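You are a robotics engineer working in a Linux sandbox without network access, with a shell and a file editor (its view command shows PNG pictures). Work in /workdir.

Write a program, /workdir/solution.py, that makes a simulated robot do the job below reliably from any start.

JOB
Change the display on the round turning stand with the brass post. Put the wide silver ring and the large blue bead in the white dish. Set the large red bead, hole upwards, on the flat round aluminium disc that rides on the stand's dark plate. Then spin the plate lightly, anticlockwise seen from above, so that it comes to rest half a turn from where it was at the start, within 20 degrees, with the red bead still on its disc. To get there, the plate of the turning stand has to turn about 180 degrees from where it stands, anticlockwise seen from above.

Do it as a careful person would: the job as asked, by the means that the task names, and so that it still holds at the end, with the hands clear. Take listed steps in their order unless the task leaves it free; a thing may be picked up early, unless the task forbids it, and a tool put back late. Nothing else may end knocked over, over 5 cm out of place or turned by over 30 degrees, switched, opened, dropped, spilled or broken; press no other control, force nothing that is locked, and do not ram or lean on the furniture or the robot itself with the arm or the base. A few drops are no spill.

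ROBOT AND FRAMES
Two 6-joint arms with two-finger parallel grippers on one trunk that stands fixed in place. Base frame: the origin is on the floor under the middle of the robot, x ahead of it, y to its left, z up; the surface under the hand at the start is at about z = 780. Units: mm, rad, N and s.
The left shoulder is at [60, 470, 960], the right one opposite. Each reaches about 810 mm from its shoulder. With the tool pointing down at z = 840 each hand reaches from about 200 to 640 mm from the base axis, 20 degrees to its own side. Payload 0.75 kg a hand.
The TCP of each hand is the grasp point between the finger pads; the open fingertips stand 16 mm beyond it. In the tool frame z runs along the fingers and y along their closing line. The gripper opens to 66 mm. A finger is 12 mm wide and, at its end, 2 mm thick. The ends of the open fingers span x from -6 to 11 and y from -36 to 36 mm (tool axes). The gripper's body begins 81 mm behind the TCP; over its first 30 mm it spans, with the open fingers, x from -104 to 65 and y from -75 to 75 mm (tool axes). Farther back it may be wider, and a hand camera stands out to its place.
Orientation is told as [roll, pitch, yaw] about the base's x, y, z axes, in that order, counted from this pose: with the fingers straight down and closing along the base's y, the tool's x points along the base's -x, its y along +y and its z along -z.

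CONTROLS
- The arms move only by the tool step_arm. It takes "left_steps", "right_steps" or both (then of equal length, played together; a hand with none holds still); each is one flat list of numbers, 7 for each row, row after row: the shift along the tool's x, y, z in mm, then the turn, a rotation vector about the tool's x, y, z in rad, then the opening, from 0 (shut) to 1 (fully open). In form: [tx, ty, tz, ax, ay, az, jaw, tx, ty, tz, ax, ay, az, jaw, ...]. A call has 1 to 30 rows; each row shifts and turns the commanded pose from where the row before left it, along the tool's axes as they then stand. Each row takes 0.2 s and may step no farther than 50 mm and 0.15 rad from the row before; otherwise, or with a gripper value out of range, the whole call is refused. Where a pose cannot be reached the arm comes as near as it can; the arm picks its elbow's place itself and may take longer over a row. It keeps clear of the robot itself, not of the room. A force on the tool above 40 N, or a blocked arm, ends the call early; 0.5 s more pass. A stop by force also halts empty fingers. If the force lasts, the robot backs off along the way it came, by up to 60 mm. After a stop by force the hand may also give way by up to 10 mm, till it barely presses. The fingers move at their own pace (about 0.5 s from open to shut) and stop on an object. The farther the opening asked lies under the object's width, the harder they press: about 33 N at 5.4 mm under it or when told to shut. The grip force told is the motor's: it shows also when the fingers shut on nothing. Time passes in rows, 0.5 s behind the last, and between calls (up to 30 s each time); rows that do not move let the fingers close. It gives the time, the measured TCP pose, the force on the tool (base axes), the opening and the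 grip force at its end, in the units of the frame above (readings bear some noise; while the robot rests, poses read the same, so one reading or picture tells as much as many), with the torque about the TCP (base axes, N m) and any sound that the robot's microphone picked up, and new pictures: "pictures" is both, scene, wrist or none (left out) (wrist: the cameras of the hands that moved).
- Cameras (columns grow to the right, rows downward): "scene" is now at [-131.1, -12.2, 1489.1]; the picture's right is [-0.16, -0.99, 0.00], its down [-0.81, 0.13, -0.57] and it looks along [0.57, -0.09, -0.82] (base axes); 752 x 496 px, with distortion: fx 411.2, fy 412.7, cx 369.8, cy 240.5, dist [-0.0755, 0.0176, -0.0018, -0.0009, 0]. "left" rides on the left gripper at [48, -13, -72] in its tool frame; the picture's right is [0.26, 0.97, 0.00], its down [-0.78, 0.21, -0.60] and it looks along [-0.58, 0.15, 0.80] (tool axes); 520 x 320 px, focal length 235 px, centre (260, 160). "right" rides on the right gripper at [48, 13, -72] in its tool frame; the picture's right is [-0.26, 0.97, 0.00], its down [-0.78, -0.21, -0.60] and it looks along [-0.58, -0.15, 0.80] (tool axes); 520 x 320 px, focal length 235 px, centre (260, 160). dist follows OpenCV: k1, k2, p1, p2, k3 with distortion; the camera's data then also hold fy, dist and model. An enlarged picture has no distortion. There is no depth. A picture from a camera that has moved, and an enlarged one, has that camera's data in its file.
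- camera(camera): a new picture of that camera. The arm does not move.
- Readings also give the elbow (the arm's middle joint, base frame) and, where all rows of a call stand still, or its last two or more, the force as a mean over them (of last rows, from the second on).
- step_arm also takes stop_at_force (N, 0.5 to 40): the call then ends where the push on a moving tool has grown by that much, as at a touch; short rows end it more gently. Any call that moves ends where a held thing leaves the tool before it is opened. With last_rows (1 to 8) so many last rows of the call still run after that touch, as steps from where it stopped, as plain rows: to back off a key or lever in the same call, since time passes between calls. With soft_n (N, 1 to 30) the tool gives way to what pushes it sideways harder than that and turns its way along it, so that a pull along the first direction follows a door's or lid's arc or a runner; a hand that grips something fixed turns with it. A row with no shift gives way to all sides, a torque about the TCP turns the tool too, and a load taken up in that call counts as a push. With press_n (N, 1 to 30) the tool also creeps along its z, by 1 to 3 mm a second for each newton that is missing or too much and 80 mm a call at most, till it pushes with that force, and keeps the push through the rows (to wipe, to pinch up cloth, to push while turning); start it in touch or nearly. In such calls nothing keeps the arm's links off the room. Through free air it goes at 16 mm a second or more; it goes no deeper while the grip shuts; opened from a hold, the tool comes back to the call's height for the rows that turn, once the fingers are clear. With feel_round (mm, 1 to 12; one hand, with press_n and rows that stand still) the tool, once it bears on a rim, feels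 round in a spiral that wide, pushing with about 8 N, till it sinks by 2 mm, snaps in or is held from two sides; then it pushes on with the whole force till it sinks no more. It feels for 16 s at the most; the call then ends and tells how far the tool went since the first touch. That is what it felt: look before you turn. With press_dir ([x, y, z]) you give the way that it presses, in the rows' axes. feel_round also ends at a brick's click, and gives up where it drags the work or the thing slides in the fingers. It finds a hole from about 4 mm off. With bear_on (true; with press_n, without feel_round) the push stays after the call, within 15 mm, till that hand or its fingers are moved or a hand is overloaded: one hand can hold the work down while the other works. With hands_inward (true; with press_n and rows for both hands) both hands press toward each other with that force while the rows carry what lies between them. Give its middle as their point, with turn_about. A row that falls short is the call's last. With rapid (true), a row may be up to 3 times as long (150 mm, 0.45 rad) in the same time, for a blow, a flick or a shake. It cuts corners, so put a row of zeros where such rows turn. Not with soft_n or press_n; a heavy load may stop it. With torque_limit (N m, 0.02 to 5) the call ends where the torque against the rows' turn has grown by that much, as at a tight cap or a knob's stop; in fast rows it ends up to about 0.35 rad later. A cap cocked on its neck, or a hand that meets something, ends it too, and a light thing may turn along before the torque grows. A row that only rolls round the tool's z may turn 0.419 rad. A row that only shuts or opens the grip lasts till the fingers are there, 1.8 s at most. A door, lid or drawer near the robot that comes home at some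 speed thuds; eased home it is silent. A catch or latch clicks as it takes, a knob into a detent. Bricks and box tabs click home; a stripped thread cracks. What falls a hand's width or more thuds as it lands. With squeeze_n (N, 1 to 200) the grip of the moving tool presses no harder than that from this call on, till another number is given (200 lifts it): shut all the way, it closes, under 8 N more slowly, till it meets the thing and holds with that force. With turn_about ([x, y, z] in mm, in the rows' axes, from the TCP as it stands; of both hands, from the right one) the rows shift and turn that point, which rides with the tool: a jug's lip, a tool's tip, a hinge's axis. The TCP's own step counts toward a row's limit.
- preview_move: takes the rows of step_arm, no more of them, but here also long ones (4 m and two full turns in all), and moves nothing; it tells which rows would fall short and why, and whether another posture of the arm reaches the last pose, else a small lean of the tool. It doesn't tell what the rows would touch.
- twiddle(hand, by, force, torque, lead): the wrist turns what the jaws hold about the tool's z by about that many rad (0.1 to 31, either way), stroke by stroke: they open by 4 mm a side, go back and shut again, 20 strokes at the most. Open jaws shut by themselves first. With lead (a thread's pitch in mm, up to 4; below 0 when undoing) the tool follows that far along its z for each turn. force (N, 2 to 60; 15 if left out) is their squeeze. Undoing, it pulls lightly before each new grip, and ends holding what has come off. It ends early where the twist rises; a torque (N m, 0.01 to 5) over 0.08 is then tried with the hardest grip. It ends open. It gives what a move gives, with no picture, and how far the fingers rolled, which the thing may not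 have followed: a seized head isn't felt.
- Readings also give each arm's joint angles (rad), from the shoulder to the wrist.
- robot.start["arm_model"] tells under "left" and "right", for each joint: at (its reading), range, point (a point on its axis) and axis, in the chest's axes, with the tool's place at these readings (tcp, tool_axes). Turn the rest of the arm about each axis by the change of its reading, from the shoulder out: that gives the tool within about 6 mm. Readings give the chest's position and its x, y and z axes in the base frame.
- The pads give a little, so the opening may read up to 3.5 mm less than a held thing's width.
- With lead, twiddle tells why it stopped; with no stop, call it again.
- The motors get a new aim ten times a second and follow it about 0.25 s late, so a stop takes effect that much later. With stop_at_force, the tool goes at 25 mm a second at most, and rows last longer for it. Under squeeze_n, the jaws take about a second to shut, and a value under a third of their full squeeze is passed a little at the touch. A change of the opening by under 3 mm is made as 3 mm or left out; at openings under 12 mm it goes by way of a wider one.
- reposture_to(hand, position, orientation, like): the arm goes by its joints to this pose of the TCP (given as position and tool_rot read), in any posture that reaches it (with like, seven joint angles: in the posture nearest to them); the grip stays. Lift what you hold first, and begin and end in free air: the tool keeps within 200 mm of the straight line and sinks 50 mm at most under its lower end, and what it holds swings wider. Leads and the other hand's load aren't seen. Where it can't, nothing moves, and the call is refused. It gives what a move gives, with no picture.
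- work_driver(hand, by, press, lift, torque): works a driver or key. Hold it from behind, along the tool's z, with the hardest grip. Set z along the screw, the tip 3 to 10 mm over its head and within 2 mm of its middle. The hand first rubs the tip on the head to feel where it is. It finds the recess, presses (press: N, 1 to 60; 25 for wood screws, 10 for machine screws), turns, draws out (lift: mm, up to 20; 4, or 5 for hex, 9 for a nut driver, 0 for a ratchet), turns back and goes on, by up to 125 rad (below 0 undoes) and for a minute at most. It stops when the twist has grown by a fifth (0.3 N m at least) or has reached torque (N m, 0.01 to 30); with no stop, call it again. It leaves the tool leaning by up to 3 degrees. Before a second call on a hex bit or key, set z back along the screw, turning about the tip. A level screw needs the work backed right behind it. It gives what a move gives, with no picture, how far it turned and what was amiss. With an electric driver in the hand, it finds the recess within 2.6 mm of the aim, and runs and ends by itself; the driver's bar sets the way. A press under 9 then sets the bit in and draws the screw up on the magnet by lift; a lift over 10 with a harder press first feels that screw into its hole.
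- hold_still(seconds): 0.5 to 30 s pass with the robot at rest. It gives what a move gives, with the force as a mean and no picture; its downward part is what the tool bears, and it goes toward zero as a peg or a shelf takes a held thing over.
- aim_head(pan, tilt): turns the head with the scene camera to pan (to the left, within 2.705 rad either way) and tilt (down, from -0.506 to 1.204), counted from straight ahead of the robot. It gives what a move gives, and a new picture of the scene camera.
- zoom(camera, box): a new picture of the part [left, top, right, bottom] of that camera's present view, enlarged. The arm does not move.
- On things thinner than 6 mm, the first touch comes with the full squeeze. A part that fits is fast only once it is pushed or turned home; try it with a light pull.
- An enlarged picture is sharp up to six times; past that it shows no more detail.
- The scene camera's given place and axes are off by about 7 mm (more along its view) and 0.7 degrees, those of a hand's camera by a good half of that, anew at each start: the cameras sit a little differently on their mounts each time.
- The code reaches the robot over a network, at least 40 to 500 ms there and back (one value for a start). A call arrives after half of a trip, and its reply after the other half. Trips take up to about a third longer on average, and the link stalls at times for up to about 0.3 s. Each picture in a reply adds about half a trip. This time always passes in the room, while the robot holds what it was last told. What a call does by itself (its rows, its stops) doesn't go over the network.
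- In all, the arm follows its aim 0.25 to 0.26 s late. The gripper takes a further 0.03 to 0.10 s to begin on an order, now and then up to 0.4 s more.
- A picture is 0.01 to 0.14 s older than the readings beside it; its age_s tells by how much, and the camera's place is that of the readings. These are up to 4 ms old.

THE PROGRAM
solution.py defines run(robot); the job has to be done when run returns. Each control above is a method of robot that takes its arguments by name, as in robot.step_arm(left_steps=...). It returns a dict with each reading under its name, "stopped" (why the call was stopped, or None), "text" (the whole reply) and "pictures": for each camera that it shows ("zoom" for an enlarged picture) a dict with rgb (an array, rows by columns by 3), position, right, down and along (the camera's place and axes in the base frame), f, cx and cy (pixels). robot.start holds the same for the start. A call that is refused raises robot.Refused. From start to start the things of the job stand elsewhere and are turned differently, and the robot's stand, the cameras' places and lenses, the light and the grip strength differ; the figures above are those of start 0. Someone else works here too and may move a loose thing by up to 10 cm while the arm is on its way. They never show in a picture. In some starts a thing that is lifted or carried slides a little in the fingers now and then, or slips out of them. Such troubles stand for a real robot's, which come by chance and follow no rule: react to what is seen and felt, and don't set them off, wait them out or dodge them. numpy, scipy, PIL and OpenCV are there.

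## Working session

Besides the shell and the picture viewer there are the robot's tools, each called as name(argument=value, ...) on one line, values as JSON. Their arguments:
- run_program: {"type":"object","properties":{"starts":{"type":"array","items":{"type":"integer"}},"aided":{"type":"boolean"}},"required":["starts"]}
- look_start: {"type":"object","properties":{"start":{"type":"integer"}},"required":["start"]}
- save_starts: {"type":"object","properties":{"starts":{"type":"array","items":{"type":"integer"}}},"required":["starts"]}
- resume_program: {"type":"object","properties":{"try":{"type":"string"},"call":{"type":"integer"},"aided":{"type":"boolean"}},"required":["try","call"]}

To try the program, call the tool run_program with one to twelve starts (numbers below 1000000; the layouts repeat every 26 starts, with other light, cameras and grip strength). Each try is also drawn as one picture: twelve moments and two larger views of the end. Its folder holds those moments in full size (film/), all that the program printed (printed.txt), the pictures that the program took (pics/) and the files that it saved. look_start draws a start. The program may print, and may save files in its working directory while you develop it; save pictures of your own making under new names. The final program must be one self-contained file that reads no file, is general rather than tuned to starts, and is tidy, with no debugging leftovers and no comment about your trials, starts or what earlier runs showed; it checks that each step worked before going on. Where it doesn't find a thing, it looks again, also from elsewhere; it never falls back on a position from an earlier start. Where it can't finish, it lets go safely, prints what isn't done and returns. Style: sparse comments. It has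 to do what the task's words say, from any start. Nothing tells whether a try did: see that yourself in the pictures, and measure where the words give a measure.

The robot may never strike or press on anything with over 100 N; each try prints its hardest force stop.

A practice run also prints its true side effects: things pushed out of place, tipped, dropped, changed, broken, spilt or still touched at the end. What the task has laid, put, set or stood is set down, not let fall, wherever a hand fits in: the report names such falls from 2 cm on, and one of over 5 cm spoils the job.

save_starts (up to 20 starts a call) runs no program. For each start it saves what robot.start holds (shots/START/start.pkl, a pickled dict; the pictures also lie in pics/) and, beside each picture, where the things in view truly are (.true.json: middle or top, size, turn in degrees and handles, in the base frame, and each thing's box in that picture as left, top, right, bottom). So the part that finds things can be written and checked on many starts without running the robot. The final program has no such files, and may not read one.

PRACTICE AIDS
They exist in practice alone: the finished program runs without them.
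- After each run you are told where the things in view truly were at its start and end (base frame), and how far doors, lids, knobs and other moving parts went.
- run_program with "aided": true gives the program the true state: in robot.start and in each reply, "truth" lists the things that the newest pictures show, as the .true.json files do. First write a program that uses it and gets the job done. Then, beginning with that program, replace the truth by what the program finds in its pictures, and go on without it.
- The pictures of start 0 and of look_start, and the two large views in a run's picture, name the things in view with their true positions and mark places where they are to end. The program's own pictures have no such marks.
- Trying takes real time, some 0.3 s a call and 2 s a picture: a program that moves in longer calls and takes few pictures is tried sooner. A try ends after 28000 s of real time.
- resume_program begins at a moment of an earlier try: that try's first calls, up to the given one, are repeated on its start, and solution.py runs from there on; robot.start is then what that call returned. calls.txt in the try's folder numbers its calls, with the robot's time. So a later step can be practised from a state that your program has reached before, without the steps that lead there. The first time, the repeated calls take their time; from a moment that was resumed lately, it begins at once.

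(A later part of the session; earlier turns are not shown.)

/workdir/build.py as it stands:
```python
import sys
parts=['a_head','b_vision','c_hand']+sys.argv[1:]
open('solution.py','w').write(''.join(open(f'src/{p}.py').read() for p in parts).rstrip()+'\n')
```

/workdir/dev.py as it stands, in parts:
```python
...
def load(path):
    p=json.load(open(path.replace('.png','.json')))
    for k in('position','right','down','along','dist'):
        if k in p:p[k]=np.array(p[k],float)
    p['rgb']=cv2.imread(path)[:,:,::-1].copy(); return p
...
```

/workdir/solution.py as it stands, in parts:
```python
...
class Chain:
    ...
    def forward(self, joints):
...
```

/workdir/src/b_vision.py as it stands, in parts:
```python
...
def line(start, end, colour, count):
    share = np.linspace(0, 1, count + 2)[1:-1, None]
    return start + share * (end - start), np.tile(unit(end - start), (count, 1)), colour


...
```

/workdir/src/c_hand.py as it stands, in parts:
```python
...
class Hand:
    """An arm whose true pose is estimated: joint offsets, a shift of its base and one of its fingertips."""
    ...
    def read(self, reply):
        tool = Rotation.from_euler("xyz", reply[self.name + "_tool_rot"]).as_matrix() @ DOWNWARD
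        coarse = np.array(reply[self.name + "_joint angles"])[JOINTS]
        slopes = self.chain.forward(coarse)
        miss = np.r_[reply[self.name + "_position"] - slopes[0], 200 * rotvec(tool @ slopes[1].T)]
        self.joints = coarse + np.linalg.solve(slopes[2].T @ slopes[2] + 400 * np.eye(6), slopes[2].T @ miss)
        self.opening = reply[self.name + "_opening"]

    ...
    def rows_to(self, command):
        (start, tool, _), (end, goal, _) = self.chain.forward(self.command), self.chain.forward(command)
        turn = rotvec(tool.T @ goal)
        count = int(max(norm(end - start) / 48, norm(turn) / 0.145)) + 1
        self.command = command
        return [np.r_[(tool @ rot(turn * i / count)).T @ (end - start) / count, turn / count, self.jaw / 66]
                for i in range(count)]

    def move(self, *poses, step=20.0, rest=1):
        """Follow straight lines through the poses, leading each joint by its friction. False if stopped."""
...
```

View /workdir/start0/pics/000_scene.png

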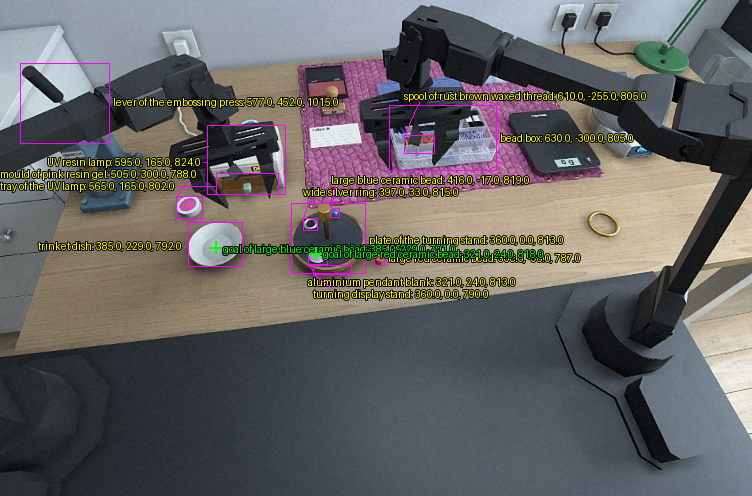

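```bash
cd /workdir; cat runs/007_start0/printed.txt | head -80; cat shots/0/pics/*scene*.true.json | head -c 5000; ls shots/0 shots/0/pics; cat tab.py; nproc; free -g
```

```text
taken
True [ 46.5  -18.28 -87.47]
True [ 47.02   8.78 -87.74]
err [-0.34 -1.51 -0.31 -0.   -0.   -0.02] [[ -1.58 -10.25  -7.73  -5.54  -2.34  -2.  ]
 [ -7.41   9.11   8.42  17.12   0.66   7.68]]
look [-1.13 -5.62  1.46 -0.03 -0.   -0.  ] [90 91] [34 34]
err [ 3.9  -1.54 -0.12  0.01  0.01  0.  ] [[-3.23 -6.96 -7.73 -5.54 -0.73 -4.28]
 [-7.41  9.11  3.82  1.94  0.66  7.68]]
look [ 1.71 -0.21  0.13 -0.    0.01  0.02] [56 59] [25 28]
err [-4.93  2.74  0.63  0.    0.    0.01] [[-3.23 -3.62 -7.73 -8.03  7.83 -4.79]
 [ 3.71  9.11 -4.48  1.94  0.66  7.68]]
look [ 0.04  0.08 -0.87  0.   -0.    0.01] [65 65] [19 24]
  err 108 [-1.47  0.15 -0.31  0.    0.01 -0.01] [ -2.02  -3.62 -17.81  -4.96   7.83   2.01] [ 1.51 42.91 -4.48 -3.09 15.    7.68]
  err 108 [-0.49  1.31  1.42 -0.01 -0.01  0.01] [ -2.02  -3.62 -15.12  -4.96   7.83   2.01] [ 3.4  38.95 -4.48  2.23  9.08  1.13]
  err 108 [ 0.62 -0.13  1.33 -0.   -0.    0.  ] [ -2.02 -11.13 -15.12  -4.96   4.98  -6.88] [ 2.09 38.95  0.59  2.85  9.08  1.13]
look [ 0.    0.54  0.24 -0.    0.    0.  ] [62 63] [17 22]
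  err 98 [ 1.07 -1.06 -1.92  0.01  0.   -0.  ] [ -2.45 -11.13 -12.61  -4.96   4.98  -3.61] [ 2.09 38.95  0.59 -2.86  7.53  1.13]
  err 98 [ 0.6   0.9   3.16 -0.   -0.01  0.  ] [ -2.45 -11.13 -12.61  -6.51   9.99  -3.61] [ 2.09 38.5  -9.12 -2.86  7.53  1.34]
  err 98 [ 0.28  0.32  2.05 -0.   -0.01  0.  ] [ -2.45 -11.13  -7.53  -6.62   9.99  -3.61] [ 2.09 38.5  -9.12 -2.86  1.89  1.34]
  err 88 [-0.39  0.22 -0.97  0.    0.01 -0.  ] [ -2.45  -2.07 -21.09  -6.62   9.99  -3.61] [ 2.09 38.5  -9.12 -2.86 13.86  1.34]
  err 88 [-0.3  -0.13 -1.41  0.    0.   -0.  ] [ -2.45  -2.07 -18.8   -6.62   9.99  -3.61] [ 2.09 39.79 -9.12 -3.55 12.27  1.34]
  err 88 [ 0.48  1.2   2.13 -0.   -0.01  0.  ] [ -2.45  -2.07 -18.8   -6.62   4.64  -3.61] [ 2.09 35.68 -8.56 -3.55 12.27 -1.18]
  err 78 [-0.08  0.89  1.36 -0.   -0.01 -0.  ] [ -2.45  -6.73 -14.62  -4.53   4.64  -2.94] [ 2.27 35.68 -8.56 -3.55  5.89 -1.18]
  err 78 [-1.13 -1.24 -2.76  0.    0.01 -0.  ] [ -2.45  -2.2  -14.62  -4.53   9.87  -2.94] [ 2.27 35.68 -7.73  0.34  5.89 -1.18]
  err 78 [ 0.11 -0.94 -1.68  0.    0.01 -0.  ] [ -2.45  -2.2  -14.62  -4.53   9.87  -2.94] [  2.27  45.75 -13.4    0.19  13.63   3.85]
23.7 9.7 [0.0] None
spin 0.1 41.5 [14.4] None [ 0.    0.03 -0.01 -0.    0.01  0.01]
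    42.6 [14.4]
    43.7 [14.4]
    44.7 [14.4]
    45.8 [14.4]
    46.8 [14.4]
  err 108 [ 1.53  0.49  2.25  0.   -0.01 -0.  ] [ -3.46   0.1  -25.55  -2.98  -0.26   0.05] [  2.27  37.3  -12.71  -3.24  14.96   4.91]
  err 108 [-0.07 -0.29 -3.1   0.    0.    0.  ] [ -3.46   0.1  -17.8   -4.53  -0.26   0.05] [  2.27  40.06 -12.71  -3.24   8.28   4.85]
  err 108 [-1.11 -1.45 -1.48  0.    0.01  0.  ] [ -3.46   0.1  -17.8   -7.99   0.16   0.05] [ 2.27 38.14 -0.28 -3.24  8.28  4.85]
look [ 1.02  0.31 -0.33 -0.   -0.   -0.  ] [60 60] [14 24]
  err 98 [-0.51 -0.09  0.48  0.    0.    0.  ] [ -3.46   0.1  -20.75  -7.14   0.16  -8.32] [ 2.27 38.14 -0.28 -3.24 12.68  4.85]
  err 88 [-0.67 -0.7  -4.32  0.    0.   -0.01] [-3.46 -0.73 -4.79 -7.14  0.16 -1.5 ] [ 2.27 38.14 -0.28 -3.63  0.13  4.85]
  err 88 [-0.07  0.55  3.17 -0.   -0.    0.  ] [-3.46 -0.35 -4.79 -7.14 10.1  -1.5 ] [  2.27  38.14 -11.55  -3.63   0.13   4.59]
  err 88 [ 0.03  0.54  1.96 -0.   -0.    0.  ] [ -3.46  -0.35 -16.95  -7.14  10.1   -1.5 ] [  2.27  38.14 -11.55  -3.63  10.42   4.59]
  err 78 [-0.64 -0.6  -2.92 -0.    0.    0.  ] [-3.46 -1.43 -5.15 -7.14 10.1  -1.5 ] [  2.27  38.14 -11.55  -3.63   1.44   4.59]
  err 78 [-0.72 -0.64 -2.43  0.    0.    0.  ] [-3.46 -3.06 -5.15 -7.14 -0.18 -3.69] [ 2.27 38.14  2.07 -3.76  1.44  4.59]
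  err 78 [ 0.11  0.91  2.36 -0.   -0.    0.  ] [-3.46 -0.79 -5.15 -7.14  8.59 -8.09] [  2.27  38.14 -10.02  -3.76   1.44   4.59]
23.7 9.8 [14.3] None
spin 0.2 66.4 [41.8] None [-0.   -0.   -0.01 -0.    0.01  0.  ]
    67.4 [41.8]
    68.5 [41.8]
    69.5 [41.8]
    70.6 [41.8]
    71.7 [41.8]
  err 108 [-0.1   0.51  2.66 -0.   -0.    0.01] [ -0.98   4.65 -13.7   -5.04   5.99  -4.46] [ 1.7  34.35 -4.46  2.38 10.7  -2.59]
  err 108 [ 1.79 -0.78 -1.96  0.   -0.   -0.  ] [-0.98  4.61 -7.14 -5.04  5.99 -4.06] [ 1.7  34.35 -4.46 -1.65  2.83 -2.59]
  err 108 [ 0.4  -0.1   0.87 -0.    0.   -0.  ] [-5.09  4.61 -7.14 -1.52  6.62 -4.06] [ 1.7  34.35 -5.45 -1.65  2.83 -2.59]
look [-1.07 -0.26 -0.38  0.    0.   -0.  ] [63 63] [19 22]
  err 98 [-0.01  0.81  5.07 -0.01 -0.   -0.  ] [ -5.09   3.39 -21.68  -1.52   6.62  -4.06] [ 1.7  34.35 -5.45  6.41 14.86  4.79]
  err 98 [ 0.29 -0.04 -0.07  0.   -0.    0.  ] [ -3.31   0.8  -19.12  -1.52   6.62  -4.06] [ 1.7  34.35 -5.45  0.6  11.97  6.16]
  err 88 [ 0.05 -0.16  1.15  0.   -0.    0.  ] [ -3.31   0.27 -22.07 -10.49   6.62  -4.06] [ 5.07 34.35 -5.45  0.6  15.75  5.56]
  err 88 [ 0.78 -0.19 -0.44 -0.   -0.    0.  ] [ -3.31   0.27 -19.94 -10.73   6.62  -4.06] [ 3.78 34.35 -5.45  0.6  12.31  5.56]
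  err 78 [-1.46 -0.13 -2.2  -0.    0.    0.  ] [ -3.45  -0.91 -10.31 -10.73   6.62 -10.57] [ 3.78 34.35 -5.45  0.6   5.99  5.56]
  err 78 [-1.16  0.14  0.59 -0.    0.   -0.  ] [ -3.45  -4.43 -10.31 -10.73   5.06  -6.21] [ 3.78 34.35 -0.83  8.9   5.99  5.56]
  err 78 [ 1.25 -0.02  0.84  0.01 -0.    0.  ] [ -3.45  -0.09 -10.31 -10.73  12.71  -6.21] [  3.78  34.35 -11.77   2.1    5.99   4.26]
23.7 8.0 [41.8] None
spin 0.4 92.2 [111.0] None [-0.    0.   -0.01 -0.    0.01  0.01]
    93.3 [111.0]
    94.3 [111.0]
    95.4 [111.0]
    96.5 [111.0]
    97.5 [111.0]
{"time_s": 0.0, "things": [{"name": "wide silver ring", "centre": [397.0, 33.0, 815.0], "size": [29.0, 28.0, 6.0], "yaw": 145.0, "tilt": 0, "foot_top_z": [812.0, 818.0], "box": [303, 218, 317, 230]}, {"name": "trinket dish", "centre": [385.0, 229.0, 792.0], "size": [110.0, 110.0, 24.0], "yaw": -16.0, "tilt": 0, "foot_top_z": [780.0, 804.0], "box": [188, 222, 242, 266]}, {"name": "large blue ceramic bead", "centre": [416.0, -17.0, 819.0], "size": [18.0, 18.0, 14.0], "yaw": -19.0, "tilt": 0, "foot_top_z": [812.0, 826.0], "box": [331, 208, 339, 217]}, {"name": "large red ceramic bead", "centre": [308.0, -96.0, 787.0], "size": [18.0, 18.0, 14.0], "yaw": 121.0, "tilt": 0, "foot_top_z": [780.0, 794.0], "box": [374, 256, 384, 265]}, {"name": "aluminium pendant blank", "centre": [321.0, 24.0, 813.0], "size": [38.0, 38.0, 3.0], "yaw": 33.0, "tilt": 0, "foot_top_z": [812.0, 815.0], "box": [308, 247, 327, 264]}, {"name": "plate of the turning stand", "centre": [360.0, 0.0, 813.0], "handles": [[360.0, 0.0, 893.0]], "moves": "turns", "axis": [0.0, 0.0, 1.0], "pivot": [360.0, 0.0, 780.0], "now": -0.0, "shut_open": [0.0, 360.0], "box": [291, 203, 365, 273]}, {"name": "turning display stand", "centre": [360.0, 0.0, 790.0], "size": [130.0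, 130.0, 20.0], "yaw": -90.0, "tilt": 0, "foot_top_z": [780.0, 800.0], "box": [313, 265, 351, 274]}, {"name": "start key of the UV lamp", "centre": [565.0, 125.0, 869.0], "handles": [[565.0, 125.0, 870.0]], "moves": "slides", "axis": [0.0, 0.0, -1.0], "now": -0.0, "shut_open": [0.0, 2.0]}, {"name": "tray of the UV lamp", "centre": [565.0, 165.0, 802.0], "handles": [[516.0, 165.0, 813.0]], "moves": "slides", "axis": [-1.0, 0.0, 0.0], "now": 0.0, "shut_open": [0.0, 92.0], "box": [216, 173, 278, 194]}, {"name": "UV resin lamp", "centre": [595.0, 165.0, 824.0], "size": [156.0, 120.0, 89.0], "yaw": -90.0, "tilt": 0, "foot_top_z": [780.0, 869.0], "box": [207, 125, 285, 194]}, {"name": "mould of pink resin gel", "centre": [505.0, 300.0, 788.0], "size": [52.0, 52.0, 16.0], "yaw": -90.0, "tilt": 0, "foot_top_z": [780.0, 796.0], "box": [176, 196, 202, 218]}, {"name": "silver flower link", "centre": [559.0, -202.0, 789.0], "size": [20.0, 14.0, 1.0], "yaw": -114.0, "tilt": 9, "foot_top_z": [787.0, 791.0]}, {"name": "silver flower link", "centre": [558.0, -215.0, 787.0], "size": [20.0, 14.0, 1.0], "yaw": -48.0, "tilt": 0, "foot_top_z": [786.0, 787.0]}, {"name": "spool of rust brown waxed thread", "centre": [610.0, -255.0, 805.0], "size": [92.0, 38.0, 38.0], "yaw": -90.0, "tilt": 0, "foot_top_z": [786.0, 824.0], "box": [404, 135, 434, 153]}, {"name": "bead box", "centre": [630.0, -300.0, 805.0], "size": [240.0, 170.0, 42.0], "yaw": -90.0, "tilt": 0, "foot_top_z": [784.0, 826.0], "box": [389, 105, 496, 170]}, {"name": "lever of the embossing press", "centre": [577.0, 452.0, 1015.0], "handles": [[551.0, 452.0, 1086.0]], "moves": "turns", "axis": [0.0, -1.0, 0.0], "pivot": [608.0, 452.0, 930.0], "now": -0.0, "shut_open": [0.0, 76.0], "box": [20, 63, 109, 143]}]}shots/0:
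pics
start.pkl

shots/0/pics:
000_left.json
000_left.png
000_left.true.json
000_right.json
000_right.png
000_right.true.json
000_scene.json
000_scene.png
000_scene.true.json
import json,pickle,glob,numpy as np
names=set()
for s in range(26):
    T={}
    for c in ['scene','left','right']:
        for t in json.load(open(f'shots/{s}/pics/000_{c}.true.json'))['things']:
            T.setdefault(t['name'],t); names.add(t['name'])
    d=pickle.load(open(f'shots/{s}/start.pkl','rb'))
    st=T.get('plate of the turning stand'); c=np.array(st['centre'])
    out=f"{s:2d} {st['centre'][:2]} "
    for n,k in [('wide silver ring','ring'),('large blue ceramic bead','blue'),('aluminium pendant blank','disc'),('large red ceramic bead','red'),('trinket dish','dish')]:
        t=T.get(n)
        if t is None: out+=f' {k} NONE';continue
        p=np.array(t['centre'])-c
        out+=f" {k} r{np.hypot(*p[:2]):.0f} a{np.degrees(np.arctan2(p[1],p[0])):.0f}" + (f" t{t['tilt']}" if t['tilt'] else '') + (f" {t['centre'][:2]}" if k in('red','dish') else '')+';'
    print(out, 'f',d['pictures']['scene']['f'],d['pictures']['left']['f'],d['pictures']['right']['f'], 'dist' in d['pictures']['left'])
print(names)
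2
               total        used        free      shared  buff/cache   available
Mem:               3           0           3           0           0           3
Swap:              0           0           0
```

```bash
cd /workdir; cat > src/x_id.py <<'EOF'

import pickle
def run(robot):
    H=[Hand(robot,n) for n in('left','right')]
    out={}
    for h in H: h.move(np.array([280,h.sign*340,960,0.3,0,np.pi]))
    log=[]
    def go(qs,rest=0,tag=''):
        rows={}
        for h,q in zip(H,qs): rows[h.name]=h.rows_to(q)
        n=max(len(r) for r in rows.values())+rest
        kw={k+'_steps':[float(v) for row in r+[np.r_[np.zeros(6),1]]*(n-len(r)) for v in row] for k,r in rows.items()}
        r=robot.step_arm(**kw)
        for h in H: h.read(r)
        log.append((tag,r['clock'],n,[h.command.copy() for h in H],[h.joints.copy() for h in H],[r[h.name+'_contact_force'] for h in H]))
    H[0].move(np.array([370,130,880,0.2,0,2.6])); H[1].move(np.array([330,-230,860,0.2,0,3.6]))
    q0=[h.command.copy() for h in H]
    x=0
    for d,n in((.002,20),(-.002,40),(.002,30)):
        for i in range(n):
            x+=d; go([q+x*np.array([1,1,1,1,1,1]) for q in q0],tag='ramp')
    for x in(-.06,0.0,0.04,-0.02):
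        go([q+x for q in q0],tag='step')
        for i in range(7): go([q+x for q in q0],tag='hold')
    rng=np.random.default_rng(0)
    for i in range(70):
        s=rng.choice([0.004,0.01,0.03]); x=np.clip(x+rng.normal(0,s,6),-.06,.04)
        go([q+x for q in q0],rest=int(rng.integers(0,3)),tag='rand')
    pickle.dump(log,open('id.pkl','wb'))
    print(robot.hold_still(seconds=0.5)['text'])
EOF
python build.py x_id
```

```text
(no output)
```

run_program(starts=[0,4], aided=true)

```text
start 0: the program ran to its end; ended at 182 s after 197 calls; force stops 0; side effects: none; picture: runs/008_start0/film.png
truly, at the start (base frame, mm): wide silver ring middle [397.0, 33.0, 815.0], turned 145.0 degrees; trinket dish middle [385.0, 229.0, 792.0], turned -16.0 degrees; large blue ceramic bead middle [416.0, -17.0, 819.0], turned -19.0 degrees; large red ceramic bead middle [308.0, -96.0, 787.0], turned 121.0 degrees; aluminium pendant blank middle [321.0, 24.0, 813.0], turned 33.0 degrees; plate of the turning stand middle [360.0, 0.0, 813.0], turned to -0.0 degrees (shut 0.0, open 360.0); turning display stand middle [360.0, 0.0, 790.0], turned -90.0 degrees; start key of the UV lamp middle [565.0, 125.0, 869.0], slid to -0.0 (shut 0.0, open 2.0); tray of the UV lamp middle [565.0, 165.0, 802.0], slid to 0.0 (shut 0.0, open 92.0); UV resin lamp middle [595.0, 165.0, 824.0], turned -90.0 degrees; mould of pink resin gel middle [505.0, 300.0, 788.0], turned -90.0 degrees; silver flower link middle [559.0, -202.0, 789.0], turned -114.0 degrees; silver flower link middle [558.0, -215.0, 787.0], turned -48.0 degrees; spool of rust brown waxed thread middle [610.0, -255.0, 805.0], turned -90.0 degrees; bead box middle [630.0, -300.0, 805.0], turned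 -90.0 degrees; lever of the embossing press middle [577.0, 452.0, 1015.0], turned to -0.0 degrees (shut 0.0, open 76.0)
truly, at the end (base frame, mm): wide silver ring middle [397.0, 33.0, 815.0], turned 145.0 degrees; trinket dish middle [385.0, 229.0, 792.0], turned -16.0 degrees; large blue ceramic bead middle [416.0, -17.0, 819.0], turned -19.0 degrees; large red ceramic bead middle [308.0, -96.0, 787.0], turned 121.0 degrees; aluminium pendant blank middle [321.0, 24.0, 813.0], turned 33.0 degrees; plate of the turning stand middle [360.0, 0.0, 813.0], turned to -0.0 degrees (shut 0.0, open 360.0); start key of the UV lamp middle [565.0, 125.0, 869.0], slid to -0.0 (shut 0.0, open 2.0); turning display stand middle [360.0, 0.0, 790.0], turned -90.0 degrees; tray of the UV lamp middle [565.0, 165.0, 802.0], slid to 0.0 (shut 0.0, open 92.0); UV resin lamp middle [595.0, 165.0, 824.0], turned -90.0 degrees; silver flower link middle [558.0, -215.0, 787.0], turned -48.0 degrees; silver moon charm middle [563.0, -247.0, 791.0], turned -65.0 degrees; silver flower link middle [559.0, -202.0, 789.0], turned -114.0 degrees; mould of pink resin gel middle [505.0, 300.0, 788.0], turned -90.0 degrees; silver flower link middle [572.0, -194.0, 788.0], turned -42.0 degrees; spool of rust brown waxed thread middle [610.0, -255.0, 805.0], turned -90.0 degrees
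truly, parts that move: plate of the turning stand turns from 0 (shut) to 360 (open) degrees: -0 at the start, -0 to -0 on the way, -0 at the end; start key of the UV lamp slides from 0 (shut) to 2 (open) mm: -0 at the start, -0 to -0 on the way, -0 at the end; tray of the UV lamp slides from 0 (shut) to 92 (open) mm: 0 at the start, 0 to 0 on the way, 0 at the end; lever of the embossing press turns from 0 (shut) to 76 (open) degrees: -0 at the start, -0 to -0 on the way, -0 at the end; ram of the press slides from 0 (shut) to 40 (open) mm: -0 at the start, -0 to -0 on the way, -0 at the end
clock: 181.7
left_position: [397.5, 139.8, 923.4]
left_tool_rot: [-0.026, -0.236, -0.449]
left_contact_force: [2.0, -1.7, -8.3]
left_mean force: [1.03, -1.84, -7.49]
left_moment: [-0.1, 0.0, 0.01]
left_opening: 65.9
left_finger_force: 0.0
left_joint angles: [0.798, 0.307, 0.0, 1.641, -0.068, 0.965, 0.377]
left_elbow: [163.0, 363.9, 1227.7]
right_position: [355.1, -235.8, 906.4]
right_tool_rot: [0.026, -0.246, 0.368]
right_contact_force: [3.5, 4.4, -5.6]
right_mean force: [4.17, 4.58, -5.05]
right_moment: [-0.17, 0.25, -0.03]
right_opening: 65.9
right_finger_force: 0.0
right_joint angles: [0.7, 0.047, 0.0, 2.075, -0.077, 0.78, 0.375]
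right_elbow: [116.1, -422.9, 1257.1]
chest position: [0.1, 0.1, 959.9]
chest axes: [[1.0, 0.0, 0.0], [0.0, 1.0, 0.0], [0.0, 0.0, 1.0]]
head pan, tilt: [-0.159, 0.958]

start 4: the program ran to its end; ended at 192 s after 197 calls; force stops 0; side effects: none; picture: runs/008_start4/film.png
truly, at the start (base frame, mm): wide silver ring middle [380.0, 48.0, 815.0], turned -46.0 degrees; trinket dish middle [277.0, 213.0, 792.0], turned -117.0 degrees; large blue ceramic bead middle [381.0, -58.0, 819.0], turned 49.0 degrees; large red ceramic bead middle [299.0, -211.0, 787.0], turned 98.0 degrees; aluminium pendant blank middle [317.0, -21.0, 813.0], turned 40.0 degrees; plate of the turning stand middle [360.0, 0.0, 813.0], turned to -0.0 degrees (shut 0.0, open 360.0); start key of the UV lamp middle [565.0, 125.0, 869.0], slid to -0.0 (shut 0.0, open 2.0); turning display stand middle [360.0, 0.0, 790.0], turned -90.0 degrees; tray of the UV lamp middle [565.0, 165.0, 802.0], slid to 0.0 (shut 0.0, open 92.0); UV resin lamp middle [595.0, 165.0, 824.0], turned -90.0 degrees; mould of pink resin gel middle [505.0, 300.0, 788.0], turned -90.0 degrees; lever of the embossing press middle [577.0, 452.0, 1015.0], turned to -0.0 degrees (shut 0.0, open 76.0); silver flower link middle [559.0, -202.0, 789.0], turned -114.0 degrees; ram of the press middle [575.0, 490.0, 927.0], slid to -0.0 (shut 0.0, open 40.0); spool of rust brown waxed thread middle [610.0, -255.0, 805.0], turned -90.0 degrees
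truly, at the end (base frame, mm): wide silver ring middle [380.0, 48.0, 815.0], turned -46.0 degrees; trinket dish middle [277.0, 213.0, 792.0], turned -117.0 degrees; large blue ceramic bead middle [381.0, -58.0, 819.0], turned 49.0 degrees; large red ceramic bead middle [299.0, -211.0, 787.0], turned 98.0 degrees; aluminium pendant blank middle [317.0, -21.0, 813.0], turned 40.0 degrees; plate of the turning stand middle [360.0, 0.0, 813.0], turned to -0.0 degrees (shut 0.0, open 360.0); start key of the UV lamp middle [565.0, 125.0, 869.0], slid to -0.0 (shut 0.0, open 2.0); turning display stand middle [360.0, 0.0, 790.0], turned -90.0 degrees; tray of the UV lamp middle [565.0, 165.0, 802.0], slid to 0.0 (shut 0.0, open 92.0); UV resin lamp middle [595.0, 165.0, 824.0], turned -90.0 degrees; mould of pink resin gel middle [505.0, 300.0, 788.0], turned -90.0 degrees; silver flower link middle [558.0, -215.0, 787.0], turned -48.0 degrees; silver flower link middle [559.0, -202.0, 789.0], turned -114.0 degrees; silver moon charm middle [563.0, -247.0, 791.0], turned -65.0 degrees; silver flower link middle [561.0, -193.0, 787.0], turned -10.0 degrees; silver flower link middle [572.0, -194.0, 788.0], turned -42.0 degrees
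truly, parts that move: plate of the turning stand turns from 0 (shut) to 360 (open) degrees: -0 at the start, -0 to -0 on the way, -0 at the end; start key of the UV lamp slides from 0 (shut) to 2 (open) mm: -0 at the start, -0 to -0 on the way, -0 at the end; tray of the UV lamp slides from 0 (shut) to 92 (open) mm: 0 at the start, 0 to 0 on the way, 0 at the end; lever of the embossing press turns from 0 (shut) to 76 (open) degrees: -0 at the start, -0 to -0 on the way, -0 at the end; ram of the press slides from 0 (shut) to 40 (open) mm: -0 at the start, -0 to -0 on the way, -0 at the end
clock: 191.8
left_position: [398.8, 139.1, 926.0]
left_tool_rot: [-0.026, -0.241, -0.44]
left_contact_force: [-1.4, 0.8, -6.8]
left_mean force: [-2.2, 2.01, -6.92]
left_moment: [-0.21, -0.07, -0.01]
left_opening: 66.0
left_finger_force: 0.1
left_joint angles: [0.798, 0.305, 0.0, 1.634, -0.072, 0.969, 0.387]
left_elbow: [162.8, 365.0, 1228.0]
right_position: [355.2, -235.6, 903.4]
right_tool_rot: [0.021, -0.242, 0.362]
right_contact_force: [0.9, 0.2, -7.4]
right_mean force: [0.47, -0.84, -8.39]
right_moment: [0.11, 0.07, 0.01]
right_opening: 66.0
right_finger_force: 0.0
right_joint angles: [0.703, 0.054, 0.0, 2.075, -0.087, 0.778, 0.396]
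right_elbow: [117.9, -420.8, 1255.9]
chest position: [0.0, -0.0, 959.9]
chest axes: [[1.0, 0.0, 0.0], [0.0, 1.0, 0.0], [0.0, 0.0, 1.0]]
head pan, tilt: [0.243, 0.834]
```

```bash
cd /workdir; python -c "import matplotlib; print(matplotlib.__version__)"; cat > t3.py <<'EOF'
import pickle,numpy as np,cv2
np.set_printoptions(precision=1,suppress=True,linewidth=220)
for s in (0,4):
    L=pickle.load(open(f'runs/008_start{s}/id.pkl','rb'))
    im=np.full((1200,1600,3),255,np.uint8)
    for h in (0,1):
        C=np.array([l[3][h] for l in L]);Q=np.array([l[4][h] for l in L])
        for j in range(6):
            y0=100+200*j; x0=800*h
            cv2.line(im,(x0,y0),(x0+790,y0),(200,200,200))
            for arr,col,k in((C[:,j]-C[0,j],(255,0,0),1200),(Q[:,j]-C[0,j],(0,0,255),1200),(Q[:,j]-C[:,j],(0,140,0),3000)):
                cv2.polylines(im,[np.c_[x0+np.arange(len(arr))*4,y0-arr*k].astype(np.int32)],False,col,1,cv2.LINE_AA)
    cv2.imwrite(f'pics/id{s}.png',im)
    if s==0:
        for l in L[86:125]: print(l[0],l[1],l[2],(l[4][0]-l[3][0])*1000,(l[4][1]-l[3][1])*1000)
EOF
python t3.py
```

```text
ramp 80.0 1 [ -3.2 -11.4  -4.    1.7  -2.4  -3.1] [ -0.8 -18.3  -4.1  -0.9  -1.7   1. ]
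ramp 80.7 1 [ -2.7 -13.3  -4.2   0.   -4.3  -2.8] [ -2.5 -19.6  -4.8   4.7  -2.4  -4.1]
ramp 81.5 1 [ -3.5 -11.2  -5.    4.5   1.2  -5. ] [ -3.  -17.4  -5.6   2.5   9.5  -6. ]
ramp 82.2 1 [ -5.2 -11.   -6.2   3.7  -0.9  -7.3] [ -2.9 -20.1  -2.5   0.6   4.2  -7.9]
step 83.4 2 [-0.1 22.9  7.4  7.3  8.4 -3. ] [ 1.7 15.5  5.4  7.8  9.7  0.2]
hold 84.2 1 [-0.8 22.7  6.8  6.1  4.3 -3.8] [ 1.7 15.   4.9  4.7  9.2  1.6]
hold 84.9 1 [-0.9 22.8  5.2  6.3  5.6 -4.2] [ 0.9 14.7  4.7  7.1  7.2 -1. ]
hold 85.7 1 [-0.8 21.5  4.9  6.1  6.3 -4.1] [ 0.8 14.7  3.5  7.4  8.3 -1.4]
hold 86.5 1 [-1.6 20.8  5.1  8.5  5.2 -6.4] [ 1.4 13.2  4.5  6.3  7.1 -0.1]
hold 87.2 1 [-1.7 21.4  4.4  8.2  4.3 -6.2] [ 1.  13.1  3.4  6.7  8.2 -0.8]
hold 88.0 1 [-1.7 21.5  3.3  8.3  5.3 -6.4] [ 0.3 13.2  2.8  6.6  7.7 -1.4]
hold 88.8 1 [-1.7 20.5  4.4  7.5  3.2 -5.8] [ 0.2 13.5  1.7  6.8  8.5 -1.7]
step 89.7 2 [ -1.2 -13.   -5.2  -7.9  -4.4   3.3] [ -2.4 -22.   -6.6  -0.7   0.7  -6. ]
hold 90.5 1 [  0.3 -11.7  -1.9  -6.8  -5.1   4.4] [  0.7 -19.4  -6.3   2.8   9.6  -0.4]
hold 91.3 1 [ -0.2 -10.8  -2.5  -5.5  -3.7   1.2] [  0.9 -19.6  -5.2   2.7   8.8  -0. ]
hold 92.0 1 [  0.1 -11.1  -1.3  -5.6  -4.6   1.5] [  0.9 -19.6  -4.5   2.6   8.    0.1]
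hold 92.8 1 [  0.8 -11.6  -0.7  -5.3  -3.7   2.1] [  1.1 -19.1  -3.8   2.5   6.9   0.4]
hold 93.6 1 [  1.7 -11.4  -0.3  -7.8  -3.6   4.5] [  0.7 -18.5  -4.6   3.6   8.9  -0.7]
hold 94.3 1 [  1.9 -11.3   0.2  -7.9  -4.2   4.8] [  2.1 -18.6  -3.8   0.3   8.    2.1]
hold 95.1 1 [  0.9 -10.4  -0.4  -6.8  -2.7   3.3] [  2.1 -18.6  -3.1   0.2   7.3   2.1]
step 95.9 1 [ -4.6 -13.8  -4.3  -3.9  -7.5  -5.3] [ -4.1 -22.6  -6.2   0.3  -3.   -3. ]
hold 96.6 1 [ -4.  -11.6  -2.7  -1.4  -3.6  -7. ] [  0.3 -22.1  -3.    1.8  -0.7  -0.6]
hold 97.4 1 [ -3.9 -11.7  -1.8  -1.4  -4.4  -6.9] [  0.3 -22.   -2.8   2.3  -0.1  -0.9]
hold 98.2 1 [ -3.  -11.3  -1.6  -3.7  -4.1  -4.7] [  0.3 -21.9  -2.1   2.2  -0.9  -0.9]
hold 99.0 1 [ -3.1 -10.8  -1.4  -2.8  -3.   -5.3] [  0.5 -22.2  -1.2   2.2  -1.4  -0.6]
hold 99.8 1 [ -3.1 -10.9  -0.5  -2.8  -3.8  -5.2] [  0.2 -20.6  -1.8   2.   -0.2  -0.7]
hold 100.6 1 [ -3.  -11.1   0.2  -2.8  -4.3  -5.1] [  1.5 -20.5  -1.5  -0.7   0.2   2.5]
hold 101.3 1 [ -3.2 -10.   -0.9  -1.9  -2.5  -5.8] [  1.7 -20.5  -1.1  -0.7  -0.2   2.7]
step 102.4 2 [ 1.8 25.8  7.1  3.3  4.7  2.1] [ 5.2  9.8  9.   7.7  9.6 -5.5]
hold 103.2 1 [ 1.4 25.7  5.9  3.   4.9  1.8] [ 4.6  9.7  6.   4.5 10.4 -5.9]
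hold 103.9 1 [ 2.1 24.7  6.   2.1  4.1  3. ] [ 4.6  9.9  4.5  4.7 11.6 -6.1]
hold 104.7 1 [ 2.1 24.4  5.5  1.7  3.9  3.1] [ 4.5  9.5  4.6  3.8 10.1 -5.5]
hold 105.5 1 [ 1.4 24.   4.2  2.   5.4  2.1] [ 3.9  9.4  3.4  4.1 11.2 -6.4]
hold 106.2 1 [ 1.6 23.1  4.9  1.1  3.9  2.9] [ 4.1  9.   3.4  3.6 10.8 -5.9]
hold 107.0 1 [ 1.9 23.   3.8  1.1  4.9  3.1] [ 3.9  9.2  2.3  3.8 11.6 -6.3]
hold 107.8 1 [ 2.  21.9  4.9  0.3  3.2  3.7] [ 5.   8.7  1.7  3.6 12.7 -5.2]
rand 108.7 2 [ 1.2  2.   1.   6.2 -0.7 -4.7] [ 4.7 -9.8 -1.1  8.8  5.9 -8.1]
rand 109.9 3 [ 2.1 25.9  5.5  1.9  4.6  2.4] [ 1.9 10.9  6.   9.  12.  -5.9]
rand 111.0 3 [ 4.7 26.   5.9 -2.2 -0.   2.5] [ 5.5 12.7  7.2 -0.6  2.3 -0.3]Traceback (most recent call last):
  File "<string>", line 1, in <module>
    import matplotlib; print(matplotlib.__version__)
    ^^^^^^^^^^^^^^^^^
ModuleNotFoundError: No module named 'matplotlib'
```

View /workdir/pics/id0.png

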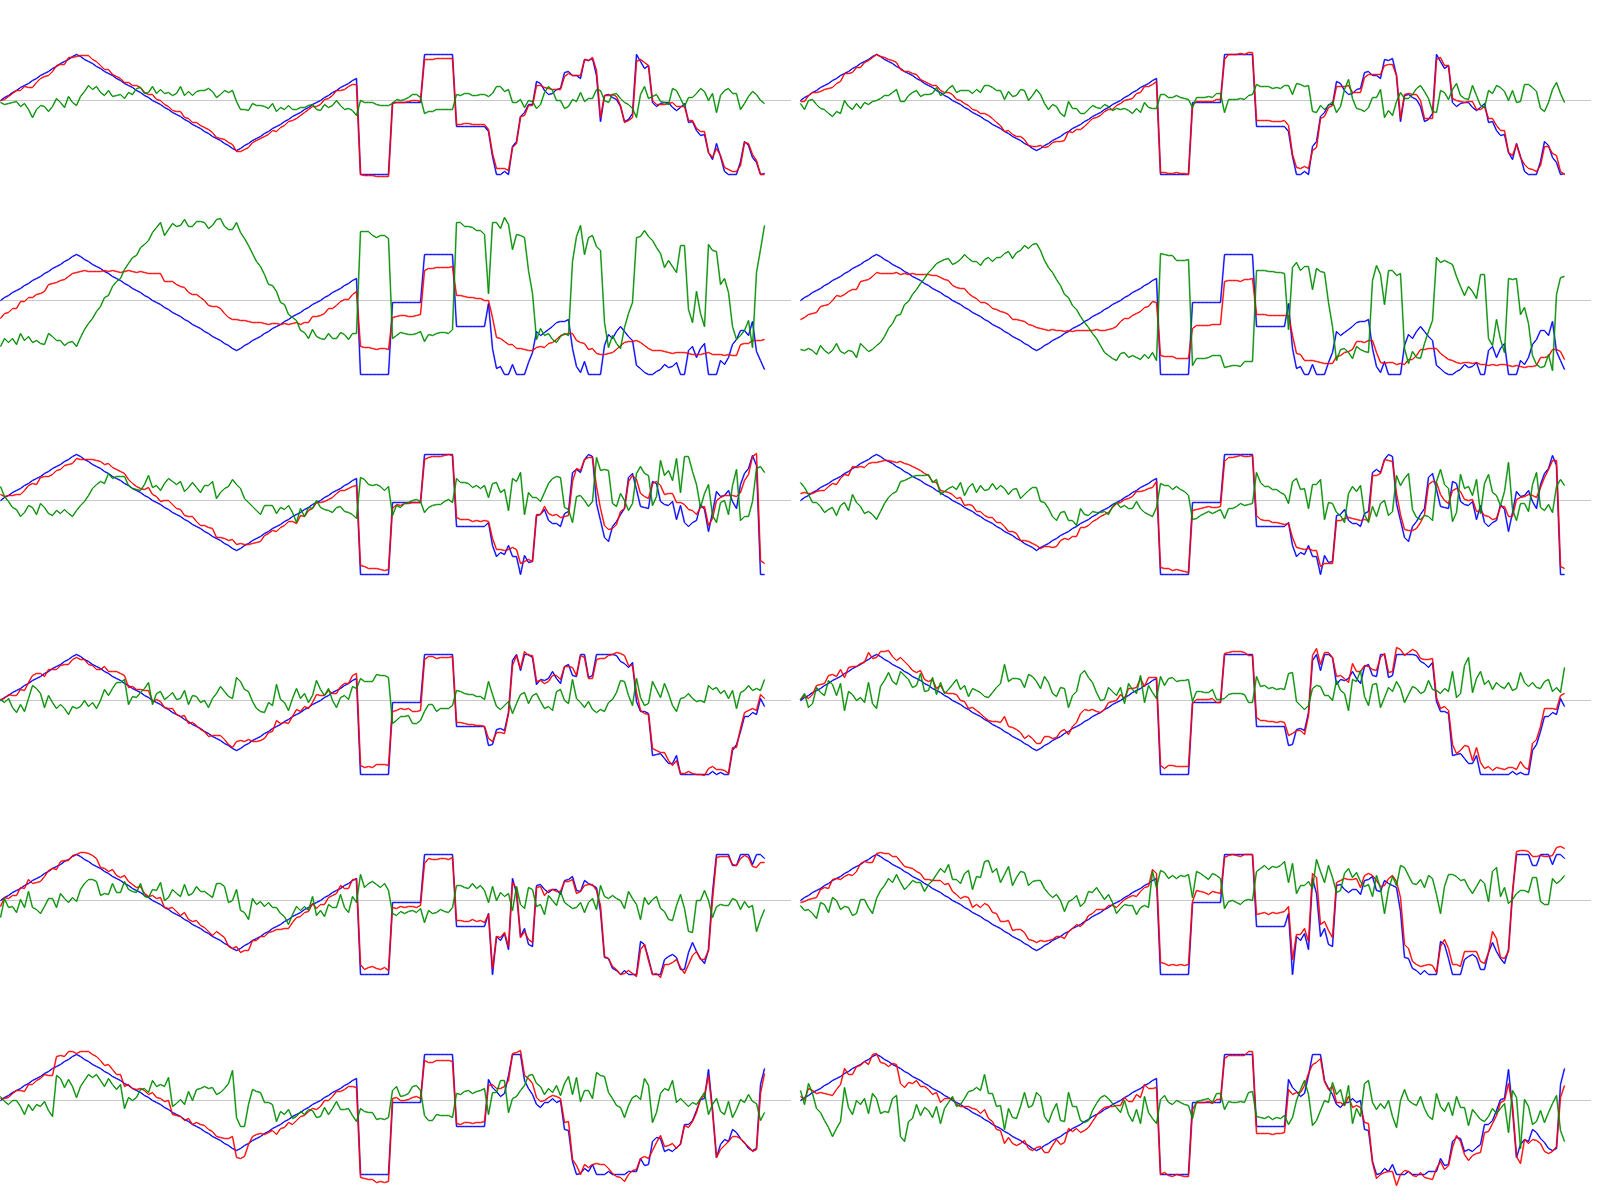

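```bash
cd /workdir; cat > t4.py <<'EOF'
import pickle,numpy as np
from scipy.optimize import least_squares
import solution as S
np.set_printoptions(precision=2,suppress=True,linewidth=220)
class R: pass
for s in (0,4):
    L=pickle.load(open(f'runs/008_start{s}/id.pkl','rb'))
    r=R(); r.start=pickle.load(open(f'shots/{s}/start.pkl','rb'))
    for h in (0,1):
        H=S.Hand(r,('left','right')[h])
        C=np.array([l[3][h] for l in L])*1000;Q=np.array([l[4][h] for l in L])*1000; dt=np.diff([l[1] for l in L])
        res=[]
        for j in range(6):
            def pred(p):
                mid,w,k=p
                e=np.clip(Q[:-1,j]-C[1:,j]-mid,-w,w)
                return C[1:,j]+mid+e*np.exp(-k*dt)-Q[1:,j]
            f=least_squares(pred,[0,8 if j==1 else 3,0.05]); res.append(f.fun); print(s,h,j,f.x,f.fun.std().round(2))
        res=np.array(res).T/1000
        J=H.chain.forward(Q[0]/1000)[2][:3]
        e=res@J.T; tags=np.array([l[0] for l in L[1:]])
        print(' tip rms',{t:e[tags==t].std(0) for t in set(tags)}); print(np.corrcoef(res.T))
EOF
python t4.py
```

```text
0 0 0 [0.07 3.14 0.3 ] 1.18
0 0 1 [ 5.8  19.81  0.04] 1.14
0 0 2 [3.13 8.99 0.31] 1.89
0 0 3 [0.87 6.33 0.68] 2.53
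0 0 4 [-0.47  5.76  0.57] 2.45
0 0 5 [0.51 5.83 0.37] 2.76
 tip rms {np.str_('step'): array([0.47, 0.38, 0.35]), np.str_('hold'): array([0.55, 0.17, 0.37]), np.str_('ramp'): array([0.55, 0.43, 0.57]), np.str_('rand'): array([0.49, 0.6 , 0.67])}
[[ 1.   -0.11  0.06 -0.57  0.04  0.62]
 [-0.11  1.   -0.45  0.27  0.48 -0.12]
 [ 0.06 -0.45  1.   -0.12 -0.5   0.21]
 [-0.57  0.27 -0.12  1.    0.19 -0.55]
 [ 0.04  0.48 -0.5   0.19  1.   -0.08]
 [ 0.62 -0.12  0.21 -0.55 -0.08  1.  ]]
0 1 0 [0.18 3.73 0.21] 1.4
0 1 1 [-3.38 18.91  0.08] 1.5
0 1 2 [1.22 8.24 0.32] 1.6
0 1 3 [4.14 2.88 0.37] 2.67
0 1 4 [4.17 6.44 0.32] 2.63
0 1 5 [-2.55  9.52  0.96] 3.58
 tip rms {np.str_('step'): array([0.8 , 0.14, 0.5 ]), np.str_('hold'): array([0.48, 0.19, 0.4 ]), np.str_('ramp'): array([0.47, 0.52, 0.61]), np.str_('rand'): array([0.54, 0.56, 0.61])}
[[ 1.   -0.03 -0.11 -0.59  0.18  0.68]
 [-0.03  1.   -0.26 -0.06  0.17  0.1 ]
 [-0.11 -0.26  1.    0.07 -0.44 -0.11]
 [-0.59 -0.06  0.07  1.   -0.03 -0.75]
 [ 0.18  0.17 -0.44 -0.03  1.    0.05]
 [ 0.68  0.1  -0.11 -0.75  0.05  1.  ]]
4 0 0 [-0.04  2.47  0.25] 1.06
4 0 1 [ 7.44 20.75  0.04] 1.0
4 0 2 [-0.3   5.7   0.08] 1.77
4 0 3 [ 0.65  1.5  -0.15] 2.46
4 0 4 [ 1.42 11.36  0.64] 2.7
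4 0 5 [0.35 6.19 0.68] 2.85
 tip rms {np.str_('step'): array([0.27, 0.17, 0.79]), np.str_('hold'): array([0.41, 0.21, 0.3 ]), np.str_('ramp'): array([0.47, 0.48, 0.59]), np.str_('rand'): array([0.6 , 0.65, 0.62])}
[[ 1.   -0.07  0.04 -0.63  0.04  0.54]
 [-0.07  1.   -0.35  0.07  0.31 -0.05]
 [ 0.04 -0.35  1.   -0.04 -0.37  0.08]
 [-0.63  0.07 -0.04  1.    0.04 -0.68]
 [ 0.04  0.31 -0.37  0.04  1.   -0.04]
 [ 0.54 -0.05  0.08 -0.68 -0.04  1.  ]]
4 1 0 [0.9  5.75 0.54] 1.47
4 1 1 [-1.72 18.59  0.09] 1.46
4 1 2 [ 0.69 11.12  0.3 ] 1.55
4 1 3 [3.83 8.3  0.93] 3.52
4 1 4 [3.67 6.53 0.41] 2.35
4 1 5 [-2.83 10.57  0.83] 4.1
 tip rms {np.str_('step'): array([0.47, 0.18, 0.4 ]), np.str_('hold'): array([0.57, 0.18, 0.59]), np.str_('ramp'): array([0.48, 0.51, 0.55]), np.str_('rand'): array([0.61, 0.53, 0.61])}
[[ 1.    0.04  0.11 -0.61  0.09  0.72]
 [ 0.04  1.   -0.24  0.09  0.19 -0.02]
 [ 0.11 -0.24  1.   -0.05 -0.36  0.11]
 [-0.61  0.09 -0.05  1.   -0.06 -0.78]
 [ 0.09  0.19 -0.36 -0.06  1.    0.02]
 [ 0.72 -0.02  0.11 -0.78  0.02  1.  ]]
```

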